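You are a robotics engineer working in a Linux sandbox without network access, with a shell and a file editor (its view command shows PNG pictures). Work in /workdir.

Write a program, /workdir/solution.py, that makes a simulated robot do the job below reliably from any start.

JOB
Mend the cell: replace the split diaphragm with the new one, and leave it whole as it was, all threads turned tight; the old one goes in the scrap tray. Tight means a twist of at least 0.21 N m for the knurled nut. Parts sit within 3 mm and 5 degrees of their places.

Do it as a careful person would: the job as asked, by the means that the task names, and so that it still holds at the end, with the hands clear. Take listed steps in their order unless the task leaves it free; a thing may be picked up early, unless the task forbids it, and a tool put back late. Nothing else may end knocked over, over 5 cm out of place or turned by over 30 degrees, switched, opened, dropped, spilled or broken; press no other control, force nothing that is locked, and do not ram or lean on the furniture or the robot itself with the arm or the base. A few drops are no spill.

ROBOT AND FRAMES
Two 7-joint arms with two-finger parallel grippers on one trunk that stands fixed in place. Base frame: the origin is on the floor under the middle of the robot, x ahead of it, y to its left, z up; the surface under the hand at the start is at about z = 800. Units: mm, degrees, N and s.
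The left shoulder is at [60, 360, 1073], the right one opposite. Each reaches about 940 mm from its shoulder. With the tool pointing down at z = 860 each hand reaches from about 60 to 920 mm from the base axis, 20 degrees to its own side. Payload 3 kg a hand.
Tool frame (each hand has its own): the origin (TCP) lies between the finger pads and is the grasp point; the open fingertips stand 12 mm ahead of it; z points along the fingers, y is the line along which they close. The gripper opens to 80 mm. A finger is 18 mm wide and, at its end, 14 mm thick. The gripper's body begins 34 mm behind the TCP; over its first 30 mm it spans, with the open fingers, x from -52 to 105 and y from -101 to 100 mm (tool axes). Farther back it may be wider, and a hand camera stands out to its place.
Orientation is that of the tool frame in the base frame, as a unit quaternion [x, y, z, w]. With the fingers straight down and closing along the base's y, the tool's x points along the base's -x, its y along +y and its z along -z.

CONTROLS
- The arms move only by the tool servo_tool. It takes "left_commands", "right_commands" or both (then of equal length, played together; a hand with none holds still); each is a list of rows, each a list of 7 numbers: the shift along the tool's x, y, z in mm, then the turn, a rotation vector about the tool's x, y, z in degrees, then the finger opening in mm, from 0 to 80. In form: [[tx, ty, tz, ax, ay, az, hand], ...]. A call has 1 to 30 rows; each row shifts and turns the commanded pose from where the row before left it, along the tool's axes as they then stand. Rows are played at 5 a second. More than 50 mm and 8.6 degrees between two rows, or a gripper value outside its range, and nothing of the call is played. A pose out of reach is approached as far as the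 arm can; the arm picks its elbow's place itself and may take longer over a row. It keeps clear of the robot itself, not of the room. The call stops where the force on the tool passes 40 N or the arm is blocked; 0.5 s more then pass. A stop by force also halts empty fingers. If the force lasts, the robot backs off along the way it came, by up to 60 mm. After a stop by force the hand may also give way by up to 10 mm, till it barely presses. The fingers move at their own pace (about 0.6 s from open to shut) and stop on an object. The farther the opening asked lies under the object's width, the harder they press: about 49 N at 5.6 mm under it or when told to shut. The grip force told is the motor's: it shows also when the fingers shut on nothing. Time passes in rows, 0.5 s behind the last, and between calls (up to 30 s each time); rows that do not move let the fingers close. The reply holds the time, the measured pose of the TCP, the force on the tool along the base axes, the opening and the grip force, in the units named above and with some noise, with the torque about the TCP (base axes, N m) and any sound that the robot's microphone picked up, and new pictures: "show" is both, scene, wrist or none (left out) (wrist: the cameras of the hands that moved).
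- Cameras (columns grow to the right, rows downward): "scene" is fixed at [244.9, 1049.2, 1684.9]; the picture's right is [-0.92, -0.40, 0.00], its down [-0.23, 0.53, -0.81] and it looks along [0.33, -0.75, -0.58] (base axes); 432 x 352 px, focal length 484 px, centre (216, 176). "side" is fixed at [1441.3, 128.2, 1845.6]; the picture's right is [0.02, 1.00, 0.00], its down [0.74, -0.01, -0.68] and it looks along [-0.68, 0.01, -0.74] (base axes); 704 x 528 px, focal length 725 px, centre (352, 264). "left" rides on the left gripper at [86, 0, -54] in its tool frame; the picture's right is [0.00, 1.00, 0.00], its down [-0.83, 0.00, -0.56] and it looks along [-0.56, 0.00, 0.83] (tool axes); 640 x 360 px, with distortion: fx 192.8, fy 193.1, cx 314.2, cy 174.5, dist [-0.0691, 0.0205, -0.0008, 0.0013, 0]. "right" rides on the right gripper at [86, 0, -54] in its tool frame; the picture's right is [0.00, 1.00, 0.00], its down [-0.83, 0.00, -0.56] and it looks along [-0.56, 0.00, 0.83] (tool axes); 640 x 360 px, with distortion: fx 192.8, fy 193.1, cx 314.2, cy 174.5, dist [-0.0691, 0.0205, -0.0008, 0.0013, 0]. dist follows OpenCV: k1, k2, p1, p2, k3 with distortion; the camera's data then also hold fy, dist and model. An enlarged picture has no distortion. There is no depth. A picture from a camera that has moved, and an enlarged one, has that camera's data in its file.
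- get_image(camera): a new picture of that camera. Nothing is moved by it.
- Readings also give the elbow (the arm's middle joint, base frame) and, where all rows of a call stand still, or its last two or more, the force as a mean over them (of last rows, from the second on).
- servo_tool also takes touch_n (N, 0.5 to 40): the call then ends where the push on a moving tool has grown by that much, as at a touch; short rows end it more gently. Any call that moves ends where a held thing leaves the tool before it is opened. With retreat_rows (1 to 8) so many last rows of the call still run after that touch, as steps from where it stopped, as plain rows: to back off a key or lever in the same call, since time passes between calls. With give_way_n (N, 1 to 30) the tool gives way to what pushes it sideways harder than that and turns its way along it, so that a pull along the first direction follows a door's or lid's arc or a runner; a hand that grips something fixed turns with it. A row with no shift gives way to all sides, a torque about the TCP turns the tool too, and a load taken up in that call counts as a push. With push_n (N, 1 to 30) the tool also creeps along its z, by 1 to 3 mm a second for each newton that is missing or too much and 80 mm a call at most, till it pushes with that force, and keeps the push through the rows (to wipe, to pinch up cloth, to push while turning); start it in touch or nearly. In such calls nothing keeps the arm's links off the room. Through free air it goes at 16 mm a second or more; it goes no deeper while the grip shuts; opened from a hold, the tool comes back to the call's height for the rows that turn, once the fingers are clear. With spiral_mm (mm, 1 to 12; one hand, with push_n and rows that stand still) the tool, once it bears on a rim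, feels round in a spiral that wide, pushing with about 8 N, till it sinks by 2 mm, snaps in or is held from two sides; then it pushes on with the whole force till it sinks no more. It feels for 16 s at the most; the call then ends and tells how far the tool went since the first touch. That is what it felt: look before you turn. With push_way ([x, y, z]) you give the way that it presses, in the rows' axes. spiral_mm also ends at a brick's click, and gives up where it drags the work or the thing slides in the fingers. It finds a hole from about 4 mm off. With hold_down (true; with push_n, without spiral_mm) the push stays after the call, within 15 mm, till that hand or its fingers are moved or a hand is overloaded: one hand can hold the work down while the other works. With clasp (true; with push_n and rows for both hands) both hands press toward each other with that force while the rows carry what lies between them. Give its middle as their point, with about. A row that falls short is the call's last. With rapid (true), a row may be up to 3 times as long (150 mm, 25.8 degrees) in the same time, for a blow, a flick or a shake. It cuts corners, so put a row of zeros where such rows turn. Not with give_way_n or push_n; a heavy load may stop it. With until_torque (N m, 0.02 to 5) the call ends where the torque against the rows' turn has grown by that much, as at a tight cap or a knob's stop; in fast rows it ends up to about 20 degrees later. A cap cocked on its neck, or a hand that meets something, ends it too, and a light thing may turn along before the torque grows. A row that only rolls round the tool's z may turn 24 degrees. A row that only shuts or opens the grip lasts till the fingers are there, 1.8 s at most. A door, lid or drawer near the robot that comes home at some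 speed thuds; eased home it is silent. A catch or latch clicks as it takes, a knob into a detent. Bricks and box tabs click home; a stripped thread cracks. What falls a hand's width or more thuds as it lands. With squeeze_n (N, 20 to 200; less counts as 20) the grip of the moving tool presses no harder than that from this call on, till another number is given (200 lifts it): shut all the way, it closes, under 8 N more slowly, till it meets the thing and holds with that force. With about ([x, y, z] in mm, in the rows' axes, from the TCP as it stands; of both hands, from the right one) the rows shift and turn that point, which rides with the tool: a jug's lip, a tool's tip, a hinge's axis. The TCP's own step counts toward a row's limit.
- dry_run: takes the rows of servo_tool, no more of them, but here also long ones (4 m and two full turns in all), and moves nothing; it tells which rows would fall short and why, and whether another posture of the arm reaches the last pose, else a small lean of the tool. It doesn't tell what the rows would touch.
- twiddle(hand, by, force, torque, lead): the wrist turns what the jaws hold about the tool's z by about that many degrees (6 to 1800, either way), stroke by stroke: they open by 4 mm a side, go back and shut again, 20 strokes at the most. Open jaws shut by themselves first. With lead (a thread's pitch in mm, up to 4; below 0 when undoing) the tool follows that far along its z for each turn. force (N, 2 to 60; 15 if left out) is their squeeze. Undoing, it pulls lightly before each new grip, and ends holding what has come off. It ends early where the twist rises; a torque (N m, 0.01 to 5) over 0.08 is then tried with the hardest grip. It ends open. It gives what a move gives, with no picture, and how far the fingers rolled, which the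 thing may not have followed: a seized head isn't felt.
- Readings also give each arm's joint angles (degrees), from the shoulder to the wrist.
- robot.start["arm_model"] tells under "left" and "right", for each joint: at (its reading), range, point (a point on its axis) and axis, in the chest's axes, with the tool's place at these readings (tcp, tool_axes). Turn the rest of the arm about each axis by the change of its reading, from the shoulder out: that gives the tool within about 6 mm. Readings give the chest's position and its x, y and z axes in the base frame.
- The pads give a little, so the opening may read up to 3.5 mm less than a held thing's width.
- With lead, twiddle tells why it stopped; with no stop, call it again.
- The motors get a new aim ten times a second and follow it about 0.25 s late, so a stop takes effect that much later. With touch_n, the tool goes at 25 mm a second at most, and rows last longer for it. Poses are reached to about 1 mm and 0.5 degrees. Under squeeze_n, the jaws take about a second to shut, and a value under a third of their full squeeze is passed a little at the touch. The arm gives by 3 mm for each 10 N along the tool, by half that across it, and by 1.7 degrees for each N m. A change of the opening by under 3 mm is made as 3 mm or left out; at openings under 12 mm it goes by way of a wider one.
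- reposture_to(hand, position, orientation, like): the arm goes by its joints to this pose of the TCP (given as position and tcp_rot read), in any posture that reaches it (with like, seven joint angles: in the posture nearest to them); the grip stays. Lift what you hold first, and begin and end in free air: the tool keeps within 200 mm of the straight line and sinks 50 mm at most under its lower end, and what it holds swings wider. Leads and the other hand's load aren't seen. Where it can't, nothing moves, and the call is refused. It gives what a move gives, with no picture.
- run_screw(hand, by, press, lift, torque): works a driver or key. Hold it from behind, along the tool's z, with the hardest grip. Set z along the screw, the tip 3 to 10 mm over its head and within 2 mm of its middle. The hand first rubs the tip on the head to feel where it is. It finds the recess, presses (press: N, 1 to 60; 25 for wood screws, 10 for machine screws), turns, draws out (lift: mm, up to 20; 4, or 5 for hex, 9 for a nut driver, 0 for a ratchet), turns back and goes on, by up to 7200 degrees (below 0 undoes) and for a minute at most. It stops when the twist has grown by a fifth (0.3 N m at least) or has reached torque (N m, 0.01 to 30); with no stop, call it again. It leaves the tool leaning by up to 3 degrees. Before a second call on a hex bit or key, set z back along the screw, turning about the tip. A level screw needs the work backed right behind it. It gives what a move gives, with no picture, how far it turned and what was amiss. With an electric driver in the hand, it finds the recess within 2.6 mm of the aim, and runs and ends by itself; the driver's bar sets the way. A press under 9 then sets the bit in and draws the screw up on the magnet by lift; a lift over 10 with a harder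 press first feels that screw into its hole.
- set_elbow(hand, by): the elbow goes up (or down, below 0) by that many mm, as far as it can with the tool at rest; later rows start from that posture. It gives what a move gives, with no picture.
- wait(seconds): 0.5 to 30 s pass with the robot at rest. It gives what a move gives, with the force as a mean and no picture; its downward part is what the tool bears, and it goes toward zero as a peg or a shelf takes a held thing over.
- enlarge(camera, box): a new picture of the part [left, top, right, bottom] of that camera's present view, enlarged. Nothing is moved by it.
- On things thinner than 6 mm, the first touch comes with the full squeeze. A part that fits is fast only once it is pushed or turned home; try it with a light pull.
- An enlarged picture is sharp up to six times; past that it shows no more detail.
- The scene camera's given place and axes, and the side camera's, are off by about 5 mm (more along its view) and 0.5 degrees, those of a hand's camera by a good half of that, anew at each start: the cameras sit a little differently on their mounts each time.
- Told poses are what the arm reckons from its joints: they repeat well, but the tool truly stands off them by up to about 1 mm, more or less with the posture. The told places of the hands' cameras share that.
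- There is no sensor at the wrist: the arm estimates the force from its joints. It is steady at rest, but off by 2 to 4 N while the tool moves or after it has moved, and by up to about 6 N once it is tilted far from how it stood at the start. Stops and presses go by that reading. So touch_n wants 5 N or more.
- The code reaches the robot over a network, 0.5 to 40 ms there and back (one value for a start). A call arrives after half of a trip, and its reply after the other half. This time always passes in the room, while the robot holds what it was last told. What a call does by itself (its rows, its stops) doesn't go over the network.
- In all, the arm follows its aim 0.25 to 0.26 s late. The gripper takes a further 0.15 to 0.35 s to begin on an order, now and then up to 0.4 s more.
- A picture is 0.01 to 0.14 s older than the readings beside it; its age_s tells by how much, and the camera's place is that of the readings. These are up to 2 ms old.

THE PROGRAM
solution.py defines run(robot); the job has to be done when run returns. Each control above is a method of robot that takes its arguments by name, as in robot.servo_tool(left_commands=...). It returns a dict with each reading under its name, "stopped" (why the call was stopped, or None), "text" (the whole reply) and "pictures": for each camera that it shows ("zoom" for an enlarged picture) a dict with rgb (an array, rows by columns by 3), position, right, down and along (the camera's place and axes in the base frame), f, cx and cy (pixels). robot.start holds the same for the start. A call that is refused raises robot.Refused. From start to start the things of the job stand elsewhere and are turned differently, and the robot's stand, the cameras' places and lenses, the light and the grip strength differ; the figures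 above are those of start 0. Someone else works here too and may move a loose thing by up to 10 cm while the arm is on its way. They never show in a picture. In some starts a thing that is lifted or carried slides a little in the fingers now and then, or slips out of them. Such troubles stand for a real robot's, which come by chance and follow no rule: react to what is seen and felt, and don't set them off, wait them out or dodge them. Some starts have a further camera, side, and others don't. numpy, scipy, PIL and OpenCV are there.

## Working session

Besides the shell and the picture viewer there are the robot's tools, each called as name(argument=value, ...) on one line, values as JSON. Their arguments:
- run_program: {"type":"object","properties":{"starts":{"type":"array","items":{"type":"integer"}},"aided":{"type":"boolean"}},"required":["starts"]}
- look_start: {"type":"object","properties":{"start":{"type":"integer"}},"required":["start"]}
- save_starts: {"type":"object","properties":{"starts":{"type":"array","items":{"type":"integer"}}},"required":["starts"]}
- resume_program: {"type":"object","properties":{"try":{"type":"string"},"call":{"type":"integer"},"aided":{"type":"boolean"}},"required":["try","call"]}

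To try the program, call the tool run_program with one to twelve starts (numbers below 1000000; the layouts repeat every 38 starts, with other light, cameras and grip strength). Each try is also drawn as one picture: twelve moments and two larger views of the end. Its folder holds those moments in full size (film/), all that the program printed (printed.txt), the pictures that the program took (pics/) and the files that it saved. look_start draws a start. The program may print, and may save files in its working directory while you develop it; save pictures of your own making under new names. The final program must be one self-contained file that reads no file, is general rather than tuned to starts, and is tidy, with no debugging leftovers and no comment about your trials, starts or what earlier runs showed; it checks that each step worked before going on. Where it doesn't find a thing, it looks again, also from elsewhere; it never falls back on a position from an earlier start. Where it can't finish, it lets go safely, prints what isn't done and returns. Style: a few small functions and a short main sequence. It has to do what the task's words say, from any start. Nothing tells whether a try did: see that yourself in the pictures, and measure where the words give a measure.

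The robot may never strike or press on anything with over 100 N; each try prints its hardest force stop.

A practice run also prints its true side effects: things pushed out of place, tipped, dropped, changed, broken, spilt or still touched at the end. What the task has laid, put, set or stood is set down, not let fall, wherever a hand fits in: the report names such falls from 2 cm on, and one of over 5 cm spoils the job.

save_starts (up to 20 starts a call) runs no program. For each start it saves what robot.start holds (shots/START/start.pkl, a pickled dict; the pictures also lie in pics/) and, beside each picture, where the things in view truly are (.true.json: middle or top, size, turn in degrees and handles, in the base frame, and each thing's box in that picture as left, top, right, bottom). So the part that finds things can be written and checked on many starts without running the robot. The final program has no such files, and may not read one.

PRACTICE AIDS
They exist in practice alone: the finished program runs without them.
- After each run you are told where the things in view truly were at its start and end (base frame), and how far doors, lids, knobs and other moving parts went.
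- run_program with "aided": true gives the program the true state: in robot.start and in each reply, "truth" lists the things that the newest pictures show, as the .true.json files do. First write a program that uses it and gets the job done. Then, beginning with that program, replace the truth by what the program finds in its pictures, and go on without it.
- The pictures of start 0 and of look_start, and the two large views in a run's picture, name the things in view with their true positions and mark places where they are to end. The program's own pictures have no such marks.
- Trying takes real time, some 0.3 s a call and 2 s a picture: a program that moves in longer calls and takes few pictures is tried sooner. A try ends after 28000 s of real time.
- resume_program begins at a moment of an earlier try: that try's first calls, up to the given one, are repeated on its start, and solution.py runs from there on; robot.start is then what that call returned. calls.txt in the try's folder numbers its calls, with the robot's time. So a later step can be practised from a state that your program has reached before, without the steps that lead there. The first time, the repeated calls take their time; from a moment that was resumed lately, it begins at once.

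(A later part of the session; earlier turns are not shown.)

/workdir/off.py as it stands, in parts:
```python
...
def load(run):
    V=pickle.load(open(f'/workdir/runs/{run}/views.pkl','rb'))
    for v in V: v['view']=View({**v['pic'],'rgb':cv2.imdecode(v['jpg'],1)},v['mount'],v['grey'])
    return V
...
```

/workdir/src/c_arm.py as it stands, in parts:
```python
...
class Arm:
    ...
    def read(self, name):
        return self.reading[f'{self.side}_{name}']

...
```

```bash
cd /workdir && cat src/z_dbg.py; cat off.py; cat vw.py; cat lg.sh sb.sh sl.sh; cat mock.py
```

```text
# ---- development only ----
import pickle as _pk, time as _tm, traceback as _tb
np.set_printoptions(suppress=True, precision=2, linewidth=250)
_LOG = open('log.txt', 'w'); _V = []; _S = {}
def _log(*a):
    print('%6.1f' % _S.get('t', 0), *a, file=_LOG, flush=True)
class _Robot:
    def __init__(s, r): s.r = r; s.start = r.start; s.Refused = r.Refused; s.n = 0
    def __getattr__(s, name):
        def call(**k):
            s.n += 1
            try: r = getattr(s.r, name)(**k)
            except s.Refused as e:
                _log('REFUSED', name, k, e); raise
            _S['t'] = r.get('time_s', _S.get('t', 0)); _S['n'] = s.n
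            if name == 'servo_tool':
                h = 'left' if 'left_commands' in k else 'right'
                ex = [l for l in r['text'].split('\n') if not l.startswith(('left_', 'right_', 'chest', 'time_s', 'left joints', 'right joints'))]
                _log('  #%d' % s.n, h[0], len(k[h + '_commands']), {a: b for a, b in k.items() if 'commands' not in a and b}, 'p', r[h + '_position'], 'F', r[h + '_contact_force'], 'T', r[h + '_ft_torque'], 'o', r[h + '_opening'], r[h + '_gripper_force'], 'j', np.round(r[h + '_joint angles']).astype(int).tolist(), (r['stopped'] or '')[:90], [e[:200] for e in ex if e[:40] != (r['stopped'] or '')[:40]] or '')
            elif name in ('set_elbow', 'reposture_to', 'wait'):
                h = k.get('hand', 'left'); _log('  #%d' % s.n, name, h[0], 'p', r[h + '_position'], 'F', r[h + '_contact_force'], 'T', r[h + '_ft_torque'], 'j', np.round(r[h + '_joint angles']).astype(int).tolist())
            else: _S['truth'] = r.get('truth')
            return r
        return call
_look, _sight, _fit, _run, _plan, _cal = Arm.look, sight, fit, run, plan, calibrate
def _look2(s, near=None, radius=0):
    v = _look(s, near, radius); v.n = _S['n']
    _V.append(dict(n=_S['n'], side=s.side, pic={k: x for k, x in v.picture.items() if k != 'rgb'}, jpg=cv2.imencode('.png', np.asarray(v.picture['rgb']))[1], mount=s.mount.copy(), grey=s.grey, near=near, truth=_S.get('truth'), hand=s.pose(), load=s.load and s.load.name, sights=[]))
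    if _S.get('bench') and any(p.lost for p in _S['bench'].parts): _log('TRUTH', [(t['name'][:9], t['centre'], t['tilt'], t['yaw']) for t in _S.get('truth') or [] if 'centre' in t and any(p.lost and p.name.split()[-1] in t['name'] for p in _S['bench'].parts)])
    return v
Arm.look = _look2
def fit(*a, **k):
    r = _fit(*a, **k); _S.setdefault('fits', []).append(r); return r
def sight(view, part, near, *a, **k):
    _S['fits'] = []; r = _sight(view, part, near, *a, **k)
    best = max(_S['fits'], key=lambda f: f[1])
    tr = [(t['name'][:9], t['centre'], t['tilt'], t['yaw']) for t in _S.get('truth') or [] if 'centre' in t and np.hypot(*(np.array(t['centre'][:2]) - near[:2])) < 20 and part.name.split()[-1] in t['name']]
    _log('SIGHT #%d' % view.n, part.name, 'near', near[[0, 1, 2, 5]], '->', 'OK' if r is not None else 'NONE', best[0], 'q %.2f' % best[1], tr)
    _V[-1]['sights'].append((part.name, near, a, k, r, best))
    return r
def calibrate(*a):
    r = _cal(*a); _log('CAL', r, 'q %.2f' % _S['fits'][-1][1]); return r
_RESUME = None
def _state(bench, index):
    return dict(index=index, n=_S['n'], start={**bench.left.robot.start, 'truth': None, 'pictures': {h: {**p, 'rgb': cv2.imencode('.png', np.full(p['rgb'].shape, getattr(bench, h).grey, np.uint8))[1]} for h, p in bench.left.robot.start['pictures'].items() if h in ('left', 'right')}},
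        bench={k: getattr(bench, k) for k in ('cell', 'tray', 'leaflet', 'clutter')}, parts=[(p.pose, p.lost) for p in bench.parts],
        arms=[dict(level=a.level, mount=a.mount, grey=a.grey, aim=a.aim, gap=a.gap, grip=a.grip, reading={k: v for k, v in a.reading.items() if k not in ('pictures', 'truth')}, load=bench.parts.index(a.load) if a.load else None) for a in bench.arms])
def plan(bench):
    _S['bench'] = bench
    if _RESUME:
        vars(bench).update(_RESUME['bench'])
        for p, (p.pose, p.lost) in zip(bench.parts, _RESUME['parts']): pass
        for a, d in zip(bench.arms, _RESUME['arms']):
            vars(a).update(d); a.load = None if d['load'] is None else bench.parts[d['load']]
    for index, (name, step) in enumerate(_plan(bench)):
        if _RESUME and index <= _RESUME['index']: continue
        _log('=====', name, 'call', _S.get('n'))
        def logged(step=step):
            try: return step()
            except Setback as e:
                _log('SETBACK', e); raise
        yield name, logged
        if 'tray' in name: _log('tray', bench.tray, 'leaflet', bench.leaflet, 'new', bench.new.pose, 'level', bench.left.level)
        _pk.dump(_state(bench, index), open('state_%d.pkl' % _S['n'], 'wb'))
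def run(robot):
    robot = _Robot(robot)
    if _RESUME:
        robot.start, robot.n = _RESUME['start'], _RESUME['n']; _S['n'] = robot.n
        for p in robot.start['pictures'].values(): p['rgb'] = cv2.imdecode(p['rgb'], 1)
    try: _run(robot)
    except Exception: print(_tb.format_exc()); _log(_tb.format_exc())
    finally: _pk.dump(_V, open('views.pkl', 'wb'))
import pickle,sys,numpy as np
np.set_printoptions(suppress=True, precision=2, linewidth=220)
exec(''.join(open('/workdir/src/'+f).read() for f in ('a_base.py','b_vision.py')))
def load(run):
    V=pickle.load(open(f'/workdir/runs/{run}/views.pkl','rb'))
    for v in V: v['view']=View({**v['pic'],'rgb':cv2.imdecode(v['jpg'],1)},v['mount'],v['grey'])
    return V
def draw(view,edges,name=None):
    im=np.ascontiguousarray(view.picture['rgb'][...,::-1]).copy()
    for p in view.project(edges[:,0]): cv2.circle(im,(int(round(p[0]*16)),int(round(p[1]*16))),16,(0,255,0),-1,cv2.LINE_AA,4)
    if name: cv2.imwrite(name,im)
    return im
# python3 vw.py RUN n1 n2 ... : montage of saved views with the best fit drawn
exec(open('/workdir/off.py').read())
V=load(sys.argv[1]); ims=[]
mk={'nut':make_nut(),'flange':make_flange()}
for v in V:
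    if str(v['n']) in sys.argv[2:]:
        view=v['view']; e=[np.zeros((0,2,3))]
        for name,near,a,k,r,best in v['sights']:
            p=best[0]; part=mk.get(name) or make_diaphragm(name,BLACK,False)
            e.append(placed(outline(part,np.degrees(np.arctan2(*(view.eye-p[:3])[1::-1]))-p[5])*[1,k.get('oval',1),1],p))
        e=np.vstack(e); im=draw(view,e) if len(e) else np.ascontiguousarray(view.picture['rgb'][...,::-1])
        im=cv2.resize(im,(640,360)); cv2.putText(im,str(v['n']),(5,20),0,0.7,(0,255,255),2); ims.append(im)
c=min(len(ims),2 if len(ims)<5 else 3)
while len(ims)%c: ims.append(ims[0]*0)
cv2.imwrite('/tmp/m.png',np.vstack([np.hstack(ims[i:i+c]) for i in range(0,len(ims),c)]))
#!/bin/bash
# ./lg.sh RUN FROM_PATTERN N
sed -n "/$2/,\$p" /workdir/runs/$1/log.txt | head -${3:-60} | sed -e "s/stopped in row \([0-9]*\) ([a-z]* hand): /STOP r\1 /" -e "s/the force on the tool changed by as much as was asked.*/touch/" -e "s/'//g" -e "s/, /,/g" -e "s/  */ /g" | cut -c1-${4:-230}
#!/bin/bash
# ./sb.sh RUN BEFORE AFTER [width]: the log round each setback
grep -n -B$2 -A$3 "SETBACK" /workdir/runs/$1/log.txt | sed -e "s/stopped in row \([0-9]*\) ([a-z]* hand): /STOP r\1 /" -e "s/the force on the tool changed by as much as was asked.*/touch/" -e "s/'//g" -e "s/, /,/g" -e "s/  */ /g" -e "s/ T \[[^]]*\]//" | cut -c1-${4:-200}
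#!/bin/bash
# ./sl.sh RUN FROM TO [width]: lines of the log
sed -n "$2,$3p" /workdir/runs/$1/log.txt | sed -e "s/stopped in row \([0-9]*\) ([a-z]* hand): /STOP r\1 /" -e "s/the force on the tool changed by as much as was asked.*/touch/" -e "s/'//g" -e "s/, /,/g" -e "s/  */ /g" -e "s/ T \[[^]]*\]//" -e "s/.stops so far.*//" | cut -c1-${4:-170}
import pickle,json,glob,sys,time,numpy as np,traceback
np.set_printoptions(suppress=True, precision=1, linewidth=200)
exec(''.join(open('src/'+f).read() for f in ('a_base.py','b_vision.py','c_arm.py','d_job.py')))
LEAF={0:(863,263,-1),1:(834,115,-6),2:(907,318,-2),4:(805,-140,-1),5:(870,-65,-19),6:(894,287,-7),7:(934,270,11),8:(832,10,0),9:(949,9,4),12:(737,131,3),21:(858,184,-4),25:(843,181,-12)}
class Mock:
    class Refused(Exception): pass
    def __init__(s,start):
        s.start=start; s.r={k:v for k,v in start.items() if k!='pictures'}; s.t=0; s.worst=(99,)
    def servo_tool(s,rapid=False,**k):
        h='left' if 'left_commands' in k else 'right'; rows=np.array(k[h+'_commands']); assert len(rows)<=30
        p=np.array(s.r[h+'_position']); R=Rotation.from_quat(s.r[h+'_tcp_rot']); s.r=dict(s.r); arm=getattr(s.bench,h)
        j=list(s.r[h+'_joint angles']); poses=[]
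        for r in rows:
            pure=np.abs(r[[0,1,3,4]]).max()<1e-6
            assert np.linalg.norm(r[:3])<=50 and np.linalg.norm(r[3:6])<=(25.8 if rapid else 24.001 if pure else 8.6),r
            b0=arm.bearing(p); y0=(R*DOWN.inv()).as_euler('xyz',degrees=True)[2]
            p=p+R.apply(r[:3]); R=R*Rotation.from_rotvec(r[3:6],degrees=True); e=(R*DOWN.inv()).as_euler('xyz',degrees=True)
            j[6]+=wrap(e[2]-y0)-wrap(arm.bearing(p)-b0); poses.append(np.r_[p,e])
            assert -205<j[6]<112,j
        poses=np.array(poses); s.over=max(getattr(s,'over',-99),arm.overreach(poses).max())
        if s.bench.leaflet is not None: s.worst=min(s.worst,(clearance(poses,s.bench.leaflet_points(),rows[-1,6]).min(),s.step))
        s.t+=len(rows)*.2+.5+(.7 if len(rows)==1 else 0)
        s.r.update({h+'_position':p,h+'_tcp_rot':R.as_quat(),h+'_joint angles':j,'stopped':'x' if k.get('until_torque')==TIGHT else None})
        if rows[-1,6]>0: s.r[h+'_opening']=rows[-1,6]
        return s.r
def press(s,pose,force): s.move(pose,step=2,touch_n=force); return 0
def take(s,part,sq=45): s.set_fingers(0); s.load=part
Arm.feels=lambda s,p:True
Arm.untwist=lambda s:None
Arm.twist=lambda s: 0.6*bool(s.load)
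_log=lambda *a:None
Arm.press,Arm.take=press,take
Arm.look=lambda s,*a:None
sight=lambda v,part,near,*a,**k: near.copy()
_pick=Bench.pick
def pick(s,part,arm,grip):
    _pick(s,part,arm,grip)
    if 'dia' in part.name or grip[4]: s.out.append('%s:%s%d@%d'%(part.name[:3],arm.side[0],-grip[4],arm.aim[5]-arm.bearing(arm.aim)))
Bench.pick=pick
for st in [int(a) for a in sys.argv[1:]] or range(38):
    d=pickle.load(open(f'shots/{st}/start.pkl','rb')); T={}
    for f in glob.glob(f'shots/{st}/pics/*.true.json'):
        for t in json.load(open(f))['things']:
            if 'centre' in t: T[t['name']]=t
    if st==20: T['split diaphragm']=dict(centre=(748,233),yaw=-90)
    if st==24: T['scrap tray']=dict(centre=(700,-90),yaw=-90)
    rb=Mock(d); b=rb.bench=Bench(rb); b.out=[]; t0=time.time()
    c=T['split diaphragm']; cell=level_pose(c['centre'],886,c['yaw']+90); tray=level_pose(T['scrap tray']['centre'],830,T['scrap tray']['yaw']+90); new=T['new diaphragm']['centre']
    lf=LEAF.get(st,(max(cell[0]+110,new[0]+50 if abs(new[1]-cell[1]-100)<260 else 0),cell[1]+100,0))
    def fc():
        b.cell=cell
        for nut,top in zip(b.nuts,three_around(cell)): nut.pose=level_pose(top,886)
        b.flange.pose,b.old.pose=b.seat(879),b.seat(858)
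    def fs(): b.tray=tray; b.leaflet=level_pose(lf,800,lf[2]); b.new.pose=level_pose(new,811); b.travel(b.right,b.vantage(b.right,cell,960))
    b.find_cell,b.find_surroundings=fc,fs; sight_tray=lambda v,c:tray
    try:
        for rb.step,step in plan(b):
            step()
            if rb.step=='lift the flange off': parks=[tuple((p.pose[:2]-cell[:2]).round().astype(int).tolist()) for p in b.parts[:4]]; pickle.dump([p.pose for p in b.parts[:4]],open(f'/tmp/park{st}.pkl','wb'))
        b.withdraw()
        print(st,'ok t=%d'%rb.t,b.out,[(int(-g[4]),int(l-f)) for g,f,l in (b.stroke(n.pose) for n in b.nuts) if l-f<270],'over %.0f'%rb.over,'leaf %.0f'%rb.worst[0],rb.worst[1:],parks,'%.0fs'%(time.time()-t0),flush=True)
    except Setback as e: print(st,'FAIL',rb.step,e,b.out,flush=True)
```

```bash
cd /workdir && ls runs runs/018_start76 | head -80; for d in runs/018_*; do echo "== $d"; cat $d/printed.txt | head -30; done
```

```text
runs:
003_start10
004_start10
005_start10
006_start10
007_start10
008_start10
009_start0
009_start1
009_start11
009_start12
009_start2
009_start3
009_start4
009_start5
009_start6
009_start7
009_start8
009_start9
010_start10
011_start0
011_start12
011_start9
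012_start30
013_start0
013_start12
013_start23
014_start0
015_start0
016_start1
016_start10
016_start13
016_start2
016_start20
016_start9
017_start1
018_start45
018_start46
018_start47
018_start50
018_start57
018_start65
018_start67
018_start70
018_start71
018_start74
018_start75
018_start76

runs/018_start76:
calls.txt
film
film.png
log.txt
pics
printed.txt
solution.py
state_112.pkl
state_19.pkl
state_31.pkl
state_68.pkl
state_76.pkl
views.pkl
== runs/018_start45
The cell is mended.
== runs/018_start46
Trying again: the split diaphragm slipped out of the fingers.
Trying again: the fingers missed the split diaphragm.
Trying again: the fingers missed the split diaphragm.
Trying again: the fingers missed the split diaphragm.
Not done: scrap the split diaphragm, and all steps after it (the fingers missed the split diaphragm).
== runs/018_start47
Trying again: the fingers missed the nut.
Trying again: the nut does not come free.
The cell is mended.
== runs/018_start50
Trying again: the new diaphragm slipped out of the fingers.
Trying again: the new diaphragm does not sit right.
The cell is mended.
== runs/018_start57
The cell is mended.
== runs/018_start65
Trying again: the new diaphragm slipped out of the fingers.
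Trying again: the new diaphragm is not where it was expected.
Trying again: the new diaphragm is not where it was expected.
Trying again: the new diaphragm is not where it was expected.
Not done: fit the new diaphragm, and all steps after it (the new diaphragm is not where it was expected).
== runs/018_start67
Trying again: the fingers missed the split diaphragm.
Trying again: the fingers missed the split diaphragm.
Trying again: the fingers missed the split diaphragm.
Trying again: the fingers missed the split diaphragm.
Not done: scrap the split diaphragm, and all steps after it (the fingers missed the split diaphragm).
== runs/018_start70
Trying again: the nut slipped out of the fingers.
Trying again: the nut slipped out of the fingers.
Trying again: the flange slipped out of the fingers.
Trying again: the new diaphragm slipped out of the fingers.
The cell is mended.
== runs/018_start71
Trying again: the fingers missed the new diaphragm.
Trying again: the new diaphragm slipped out of the fingers.
The cell is mended.
== runs/018_start74
Trying again: the new diaphragm slipped out of the fingers.
Trying again: the nut slipped out of the fingers.
Trying again: the nut is not where it was expected.
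Trying again: the nut slipped out of the fingers.
Trying again: the nut is not where it was expected.
Not done: screw a nut on, and all steps after it (the nut does not come free).
== runs/018_start75
Trying again: the fingers missed the nut.
The cell is mended.
== runs/018_start76
Trying again: the nut slipped out of the fingers.
Trying again: the nut is nowhere to be seen.
Trying again: the nut is nowhere to be seen.
Trying again: no hand gets at the nut.
Not done: lay the nut aside, and all steps after it (the nut is nowhere to be seen).
```

```bash
cd /workdir && grep -h "left the tool" runs/01[5-8]*/log.txt | cut -c1-330 | head -40; nproc; free -g
```

```text
 581.1   #327 l 9 {'touch_n': 20} p [597.3, 363.9, 849.2] F [0.4, -2.7, -2.6] T [0.49, 0.18, -0.1] o 18.8 0.0 j [15, 20, -15, 130, 10, 32, -7] stopped in row 6 (left hand): the held thing left the tool; the commanded pose is now the  
 483.5   #270 l 14 {} p [714.1, 39.5, 931.3] F [0.3, 0.5, 1.2] T [0.01, 0.03, -0.01] o 44.5 0.0 j [20, 40, 8, 80, -6, 60, -28] stopped in row 11 (left hand): the held thing left the tool; the commanded pose is now the 
 372.4   #188 r 16 {} p [611.9, -136.9, 990.4] F [1.1, 0.4, 0.9] T [-0.14, -0.14, 0.05] o 42.5 0.0 j [16, 13, 6, 114, -2, 53, -2] stopped in row 11 (right hand): the held thing left the tool; the commanded pose is now th ['heard: thud']
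 312.2   #156 l 6 {'touch_n': 10} p [718.5, 60.7, 917.2] F [-2.6, 2.1, -0.4] T [-0.26, -0.26, -0.28] o 18.3 0.0 j [42, 42, -23, 82, 18, 59, 81] stopped in row 6 (left hand): the held thing left the tool; the commanded pose is now the  
 402.6   #203 l 12 {'rapid': True} p [581.9, 250.0, 854.6] F [0.6, -1.4, 0.7] T [0.12, -0.02, 0.07] o 18.3 0.1 j [34, 19, -21, 131, 13, 32, -9] stopped in row 12 (left hand): the held thing left the tool; the commanded pose is now the 
 443.1   #230 l 11 {} p [752.7, 288.6, 918.0] F [-0.1, 0.2, -1.1] T [-0.08, 0.09, -0.01] o 39.1 0.0 j [21, 37, -19, 91, 14, 55, -8] stopped in row 8 (left hand): the held thing left the tool; the commanded pose is now the  
 432.2   #237 l 12 {'rapid': True} p [679.1, 46.2, 932.9] F [0.4, 0.4, 0.1] T [-0.02, 0.14, 0.07] o 18.9 0.1 j [44, 36, -21, 90, 15, 57, 54] stopped in row 8 (left hand): the held thing left the tool; the commanded pose is now the  
 525.2   #299 l 12 {} p [712.2, 14.3, 893.9] F [0.8, -0.7, 1.5] T [0.21, 0.2, 0.13] o 17.1 3.9 j [3, 51, 35, 76, -31, 62, -171] stopped in row 12 (left hand): the held thing left the tool; the commanded pose is now the 
 227.3   #113 l 11 {'rapid': True} p [589.2, 254.8, 855.4] F [-0.3, -0.2, 1.8] T [0.05, -0.18, -0.07] o 18.1 0.0 j [21, 19, -9, 130, 6, 32, -4] stopped in row 11 (left hand): the held thing left the tool; the commanded pose is now the 
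2
               total        used        free      shared  buff/cache   available
Mem:               3           0           3           0           0           3
Swap:              0           0           0
```

```bash
cd /workdir && ls runs/018_start76/pics | head -20; python3 vw.py 018_start76 1 2 3 4 5 6 7 8 20 21 22 23; python3 - <<'E'
exec(open('/workdir/off.py').read())
V=load('018_start76'); print([ (v['n'],v['near'] is None) for v in V])
print(V[-1]['truth'])
E
```

```text
000_left.json
000_left.png
000_right.json
000_right.png
000_scene.json
000_scene.png
000_side.json
000_side.png
004_left.json
004_left.png
006_zoom.json
006_zoom.png
009_zoom.json
009_zoom.png
011_zoom.json
011_zoom.png
014_zoom.json
014_zoom.png
028_left.json
028_left.png
[(3, True), (5, False), (7, False), (9, False), (11, False), (22, True), (23, True), (25, True), (26, False), (29, False), (31, False), (71, False), (76, False), (116, False), (118, True), (119, False), (120, False), (121, False), (123, True), (124, False), (125, False), (126, False), (128, True), (129, False), (130, False), (131, False), (133, True), (134, False), (135, False), (136, False), (138, True), (139, False), (140, False), (141, False), (143, True), (144, False), (145, False), (146, False), (148, True), (149, False), (150, False), (151, False), (154, False), (156, True), (157, False), (158, False), (159, False), (161, True), (162, False), (163, False), (164, False), (166, True), (167, False), (168, False), (169, False), (171, True), (172, False), (173, False), (174, False), (176, True), (177, False), (178, False), (179, False), (181, True), (182, False), (183, False), (184, False), (186, True), (187, False), (188, False), (189, False), (192, False), (194, True), (195, False), (196, False), (197, False), (199, True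), (200, False), (201, False), (204, False), (206, True), (207, False), (208, False), (209, False), (211, True), (212, False), (213, False), (214, False), (216, True), (217, False), (218, False), (219, False), (221, True), (222, False), (223, False), (224, False), (226, True), (227, False), (228, False), (229, False), (231, True), (232, False), (233, False), (234, False), (236, True), (237, False), (238, False), (239, False)]
[{'name': 'new diaphragm', 'centre': [762.0, 31.0, 805.0], 'size': [54.0, 54.0, 11.0], 'yaw': 168.0, 'tilt': 0, 'foot_top_z': [800.0, 811.0]}, {'name': 'clamp flange', 'centre': [742.0, 154.0, 869.0], 'size': [121.0, 108.0, 21.0], 'yaw': -93.0, 'tilt': 0, 'foot_top_z': [858.0, 879.0]}, {'name': 'knurled nut', 'centre': [638.0, 305.0, 810.0], 'size': [28.0, 27.0, 20.0], 'yaw': -129.0, 'tilt': 0, 'foot_top_z': [800.0, 820.0]}, {'name': 'knurled nut', 'centre': [700.0, 109.0, 876.0], 'size': [28.0, 27.0, 20.0], 'yaw': -93.0, 'tilt': 0, 'foot_top_z': [866.0, 886.0]}, {'name': 'knurled nut', 'centre': [459.0, 323.0, 813.0], 'size': [28.0, 27.0, 20.0], 'yaw': -117.0, 'tilt': 90, 'foot_top_z': [794.0, 832.0]}, {'name': 'split diaphragm', 'centre': [729.0, 155.0, 852.0], 'size': [54.0, 54.0, 11.0], 'yaw': -93.0, 'tilt': 0, 'foot_top_z': [847.0, 858.0]}, {'name': 'scrap tray', 'top': [590.0, -39.0, 803.0], 'size': [86.0, 106.0], 'yaw': 157.0}, {'name': 'leaflet', 'centre': [957.0, 260.0, 933.0], 'size': [420.0, 193.0, 265.0], 'yaw': -91.0, 'tilt': 0, 'foot_top_z': [800.0, 1065.0]}, {'name': 'retest tray', 'centre': [624.0, -486.0, 817.0], 'size': [240.0, 180.0, 35.0], 'yaw': -95.0, 'tilt': 0, 'foot_top_z': [800.0, 835.0]}, {'name': 'scrap tray', 'centre': [590.0, -39.0, 815.0], 'size': [110.0, 130.0, 30.0], 'yaw': 157.0, 'tilt': 0, 'foot_top_z': [800.0, 830.0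]}]
```

View /workdir/runs/018_start76/film.png

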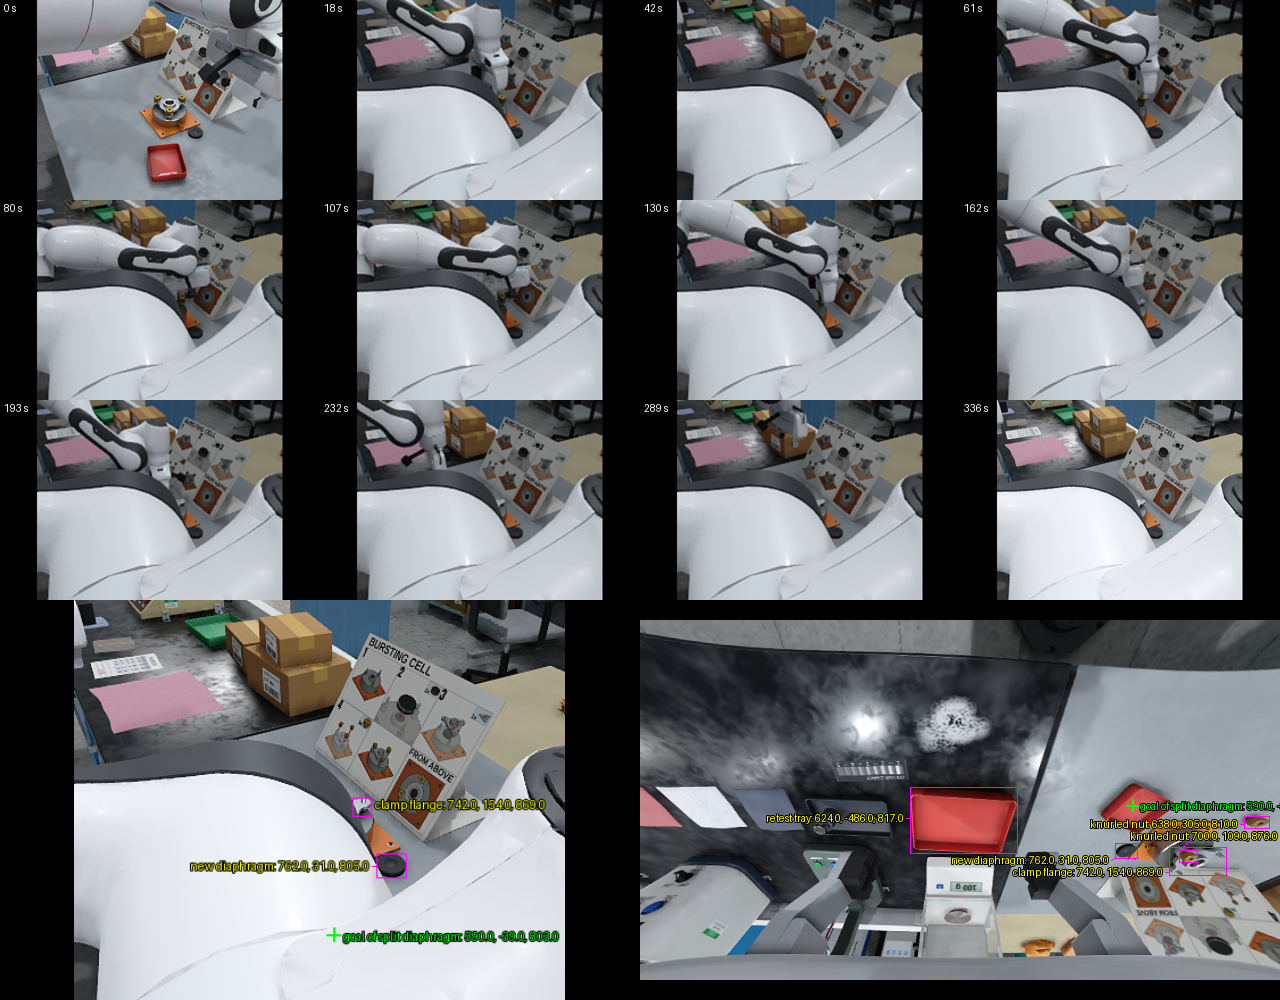

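```bash
cd /workdir && python3 vw.py 018_start76 116 118 120 123 156 158
```

```text
(no output)
```

View /tmp/m.png

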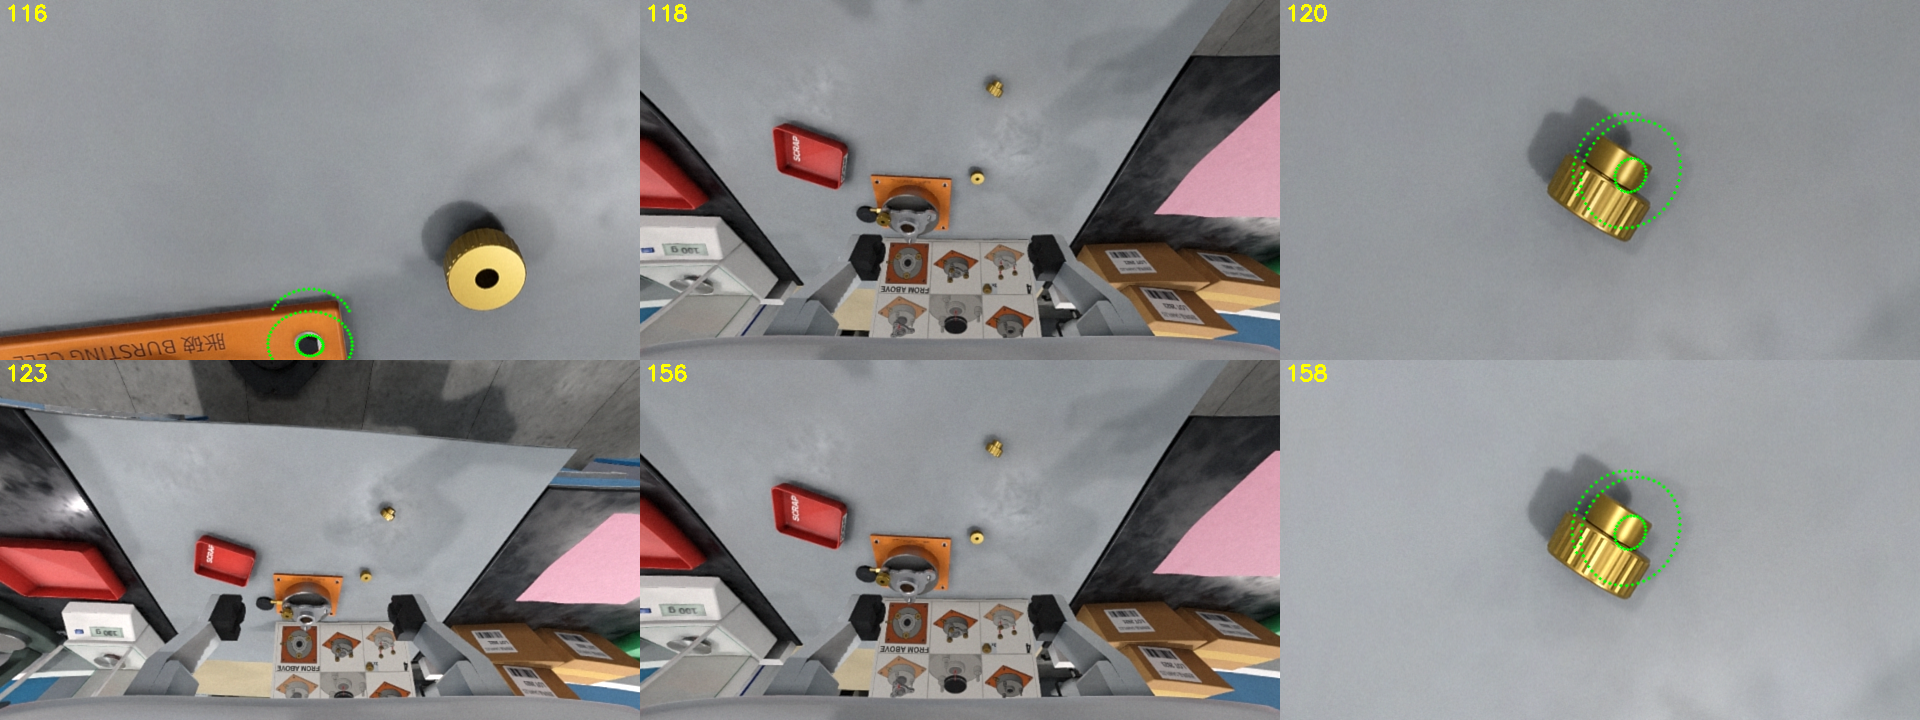

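```bash
cd /workdir && grep -n "SIGHT\|SETBACK\|TRUTH" runs/018_start74/log.txt | sed -n '20,80p' | cut -c1-220; echo; grep -n "SIGHT\|SETBACK\|TRUTH" runs/018_start65/log.txt | sed -n '16,60p' | cut -c1-220
```

```text
227: 408.7 SIGHT #221 flange near [658.16  10.24 914.     4.35] -> OK [658.77  11.35 911.36   0.23   0.26   2.13] q 0.68 [('clamp fla', [672.0, 12.0, 901.0], 0, -88.0)]
234: 417.7 SIGHT #228 flange near [658.16  10.24 879.     4.35] -> OK [658.31   9.82 879.04   0.     0.23   4.41] q 0.84 [('clamp fla', [671.0, 11.0, 869.0], 0, -85.0)]
238: 421.8 SIGHT #231 nut near [568.2  151.26 820.4  -22.44] -> OK [568.25 151.42 820.32   0.29   0.02 -22.44] q 0.97 [('knurled n', [568.0, 151.0, 810.0], 0, -121.0)]
245: 432.2 SETBACK the nut slipped out of the fingers
248: 436.3 TRUTH []
249: 436.3 SIGHT #240 nut near [679.1   46.2  845.   -22.44] -> NONE [649.68  19.55 897.29  -1.27  -2.72 -22.44] q 0.53 []
251: 439.6 TRUTH []
252: 439.6 TRUTH []
253: 439.6 SIGHT #243 nut near [593.6  251.7  820.   -22.44] -> NONE [591.08 248.65 819.5   -1.23   1.03 -22.44] q 0.53 []
254: 439.6 TRUTH []
255: 439.6 SIGHT #244 nut near [728.6  -57.3  820.   -22.44] -> NONE [721.43 -55.04 828.02  -0.83  -1.27 -22.44] q 0.30 []
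256: 439.6 TRUTH []
257: 439.6 SIGHT #245 nut near [718.1   89.7  820.   -22.44] -> NONE [715.82  89.21 819.9   -0.58   0.15 -22.44] q 0.25 []
259: 442.4 TRUTH []
260: 442.4 TRUTH []
261: 442.4 SIGHT #248 nut near [593.6  251.7  820.   -22.44] -> NONE [587.77 244.78 827.91  -1.83   0.11 -22.44] q 0.46 []
262: 442.4 TRUTH []
263: 442.4 SIGHT #249 nut near [715.1   86.7  820.   -22.44] -> NONE [714.87  87.6  819.42  -1.28   1.74 -22.44] q 0.31 []
264: 442.4 TRUTH []
265: 442.4 SIGHT #250 nut near [727.1  -60.3  820.   -22.44] -> NONE [723.64 -60.19 819.85  -0.01  -0.25 -22.44] q 0.27 []
267: 445.7 TRUTH []
268: 445.7 TRUTH []
269: 445.7 SIGHT #253 nut near [719.6   86.7  820.   -22.44] -> NONE [719.47  86.45 820.44   1.04  -0.09 -22.44] q 0.37 []
270: 445.7 TRUTH []
271: 445.7 SIGHT #254 nut near [593.6  251.7  820.   -22.44] -> NONE [594.69 238.27 827.9   -1.95  -0.15 -22.44] q 0.45 []
272: 445.7 TRUTH []
273: 445.7 SIGHT #255 nut near [731.6  -60.3  820.   -22.44] -> NONE [731.   -60.52 819.97  -0.18  -0.25 -22.44] q 0.28 []
275: 449.1 TRUTH []
276: 449.1 TRUTH []
277: 449.1 SIGHT #258 nut near [593.6  253.2  820.   -22.44] -> OK [593.18 252.89 818.32   2.3    2.14 -22.44] q 0.57 []
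280: 453.9 SIGHT #261 nut near [593.18 252.89 818.32 -22.44] -> OK [593.13 253.39 812.31  -0.41   0.06 -22.44] q 0.71 []
287: 465.9 SIGHT #268 nut near [712.    14.34 929.    59.06] -> OK [711.8   15.05 928.78  -0.08  -0.13  59.06] q 0.61 [('knurled n', [711.0, 14.0, 927.0], 180, 88.0)]
295: 479.0 SIGHT #276 nut near [712.    14.34 894.     0.  ] -> NONE [715.86  12.81 892.7    0.12  -0.11  -0.  ] q 0.41 [('knurled n', [712.0, 14.0, 884.0], 180, -176.0)]
296: 479.0 SETBACK the nut is not where it was expected
300: 485.8 TRUTH [('knurled n', [712.0, 14.0, 884.0], 180, -176.0), ('knurled n', [637.0, 160.0, 810.0], 0, -143.0), ('knurled n', [578.0, 219.0, 810.0], 0, -109.0)]
301: 485.8 SIGHT #280 nut near [712.    14.34 845.     0.  ] -> OK [711.4   14.46 886.55   1.19  -1.68   0.  ] q 0.66 [('knurled n', [712.0, 14.0, 884.0], 180, -176.0)]
321: 525.2 SETBACK the nut slipped out of the fingers
325: 532.1 TRUTH []
326: 532.1 SIGHT #303 nut near [712.2  14.3 845.    0. ] -> OK [708.64  16.36 887.78   0.47   1.44   0.  ] q 0.73 []
329: 536.8 SIGHT #306 nut near [708.64  16.36 887.78   0.  ] -> NONE [708.68  15.45 886.    -0.09   0.14   0.  ] q 0.53 []
330: 536.8 SETBACK the nut is not where it was expected
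333: 540.1 TRUTH []
334: 540.1 SIGHT #309 nut near [708.64  16.36 845.     0.  ] -> OK [708.24  16.46 887.97   0.62   1.49   0.  ] q 0.75 []
337: 545.2 SIGHT #312 nut near [708.24  16.46 887.97   0.  ] -> OK [708.75  15.44 885.89   0.25   0.19  -0.  ] q 0.56 []
344: 554.0 SETBACK the nut does not come free

215: 412.8 TRUTH [('new diaph', [377.0, -504.0, 1115.0], 12, -76.0), ('split dia', [727.0, -263.0, 809.0], 0, -94.0)]
216: 412.8 SIGHT #211 new diaphragm near [497.9   -2.   845.     2.31] -> NONE [515.79  28.1  816.06  -0.04  -0.03   2.31] q 0.04 []
218: 416.4 TRUTH [('new diaph', [377.0, -504.0, 1115.0], 12, -76.0), ('split dia', [727.0, -263.0, 809.0], 0, -94.0)]
219: 416.4 TRUTH [('new diaph', [377.0, -504.0, 1115.0], 12, -76.0), ('split dia', [727.0, -263.0, 809.0], 0, -94.0)]
220: 416.4 SIGHT #214 new diaphragm near [ 358.4  -434.    811.      2.31] -> NONE [ 360.49 -435.92  811.32   -0.26    1.39    2.31] q 0.51 []
221: 416.4 TRUTH [('new diaph', [377.0, -504.0, 1115.0], 12, -76.0), ('split dia', [727.0, -263.0, 809.0], 0, -94.0)]
222: 416.4 SIGHT #215 new diaphragm near [ 779.9  -419.    811.      2.31] -> OK [ 765.53 -418.41  819.19    1.3     0.4     2.31] q 0.58 []
226: 427.2 SIGHT #219 new diaphragm near [ 765.53 -418.41  819.19    2.31] -> NONE [ 754.83 -428.81  818.84    0.04    0.04    2.31] q 0.39 []
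227: 427.2 SETBACK the new diaphragm is not where it was expected
231: 438.8 TRUTH [('new diaph', [804.0, -372.0, 805.0], 180, -7.0), ('split dia', [727.0, -263.0, 809.0], 0, -94.0)]
232: 438.8 SIGHT #223 new diaphragm near [ 765.53 -418.41  845.      2.31] -> OK [ 730.94 -402.66  831.71    1.59    0.23    2.31] q 0.57 []
236: 451.5 SIGHT #227 new diaphragm near [ 730.94 -402.66  831.71    2.31] -> NONE [ 728.89 -418.19  831.88   -0.03   -0.01    2.31] q 0.33 []
237: 451.5 SETBACK the new diaphragm is not where it was expected
241: 462.8 TRUTH [('new diaph', [804.0, -372.0, 805.0], 180, -7.0), ('split dia', [727.0, -263.0, 809.0], 0, -94.0)]
242: 462.8 SIGHT #231 new diaphragm near [ 730.94 -402.66  845.      2.31] -> OK [ 696.36 -415.78  820.92   -0.17    0.79    2.31] q 0.67 []
246: 475.4 SIGHT #235 new diaphragm near [ 696.36 -415.78  820.92    2.31] -> NONE [ 694.42 -424.85  820.55    0.03   -0.02    2.31] q 0.32 []
247: 475.4 SETBACK the new diaphragm is not where it was expected
251: 487.0 TRUTH [('new diaph', [804.0, -372.0, 805.0], 180, -7.0), ('split dia', [727.0, -263.0, 809.0], 0, -94.0)]
252: 487.0 SIGHT #239 new diaphragm near [ 696.36 -415.78  845.      2.31] -> OK [ 679.57 -412.13  826.01    1.15   -0.26    2.31] q 0.65 []
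256: 499.5 SIGHT #243 new diaphragm near [ 679.57 -412.13  826.01    2.31] -> NONE [ 684.19 -426.01  825.2     0.06    0.08    2.31] q 0.46 []
257: 499.5 SETBACK the new diaphragm is not where it was expected
```

```bash
cd /workdir && cat > vw2.py <<'E'
# python3 vw2.py RUN:n RUN:n ... : montage of saved views, plain
exec(open('/workdir/off.py').read())
ims=[]; cache={}
for a in sys.argv[1:]:
    run,n=a.split(':')
    if run not in cache: cache={run:load(run)}
    for v in cache[run]:
        if v['n']==int(n):
            im=cv2.resize(np.ascontiguousarray(v['view'].picture['rgb'][...,::-1]),(640,360)); cv2.putText(im,a,(5,20),0,0.6,(0,255,255),2); ims.append(im)
c=min(len(ims),2 if len(ims)<5 else 3)
while len(ims)%c: ims.append(ims[0]*0)
cv2.imwrite('/tmp/m.png',np.vstack([np.hstack(ims[i:i+c]) for i in range(0,len(ims),c)]))
E
python3 vw2.py 018_start74:257 018_start74:261 018_start74:268 018_start74:276 018_start74:228 018_start74:221 018_start70:233 018_start50:217 016_start2:223
```

```text
(no output)
```

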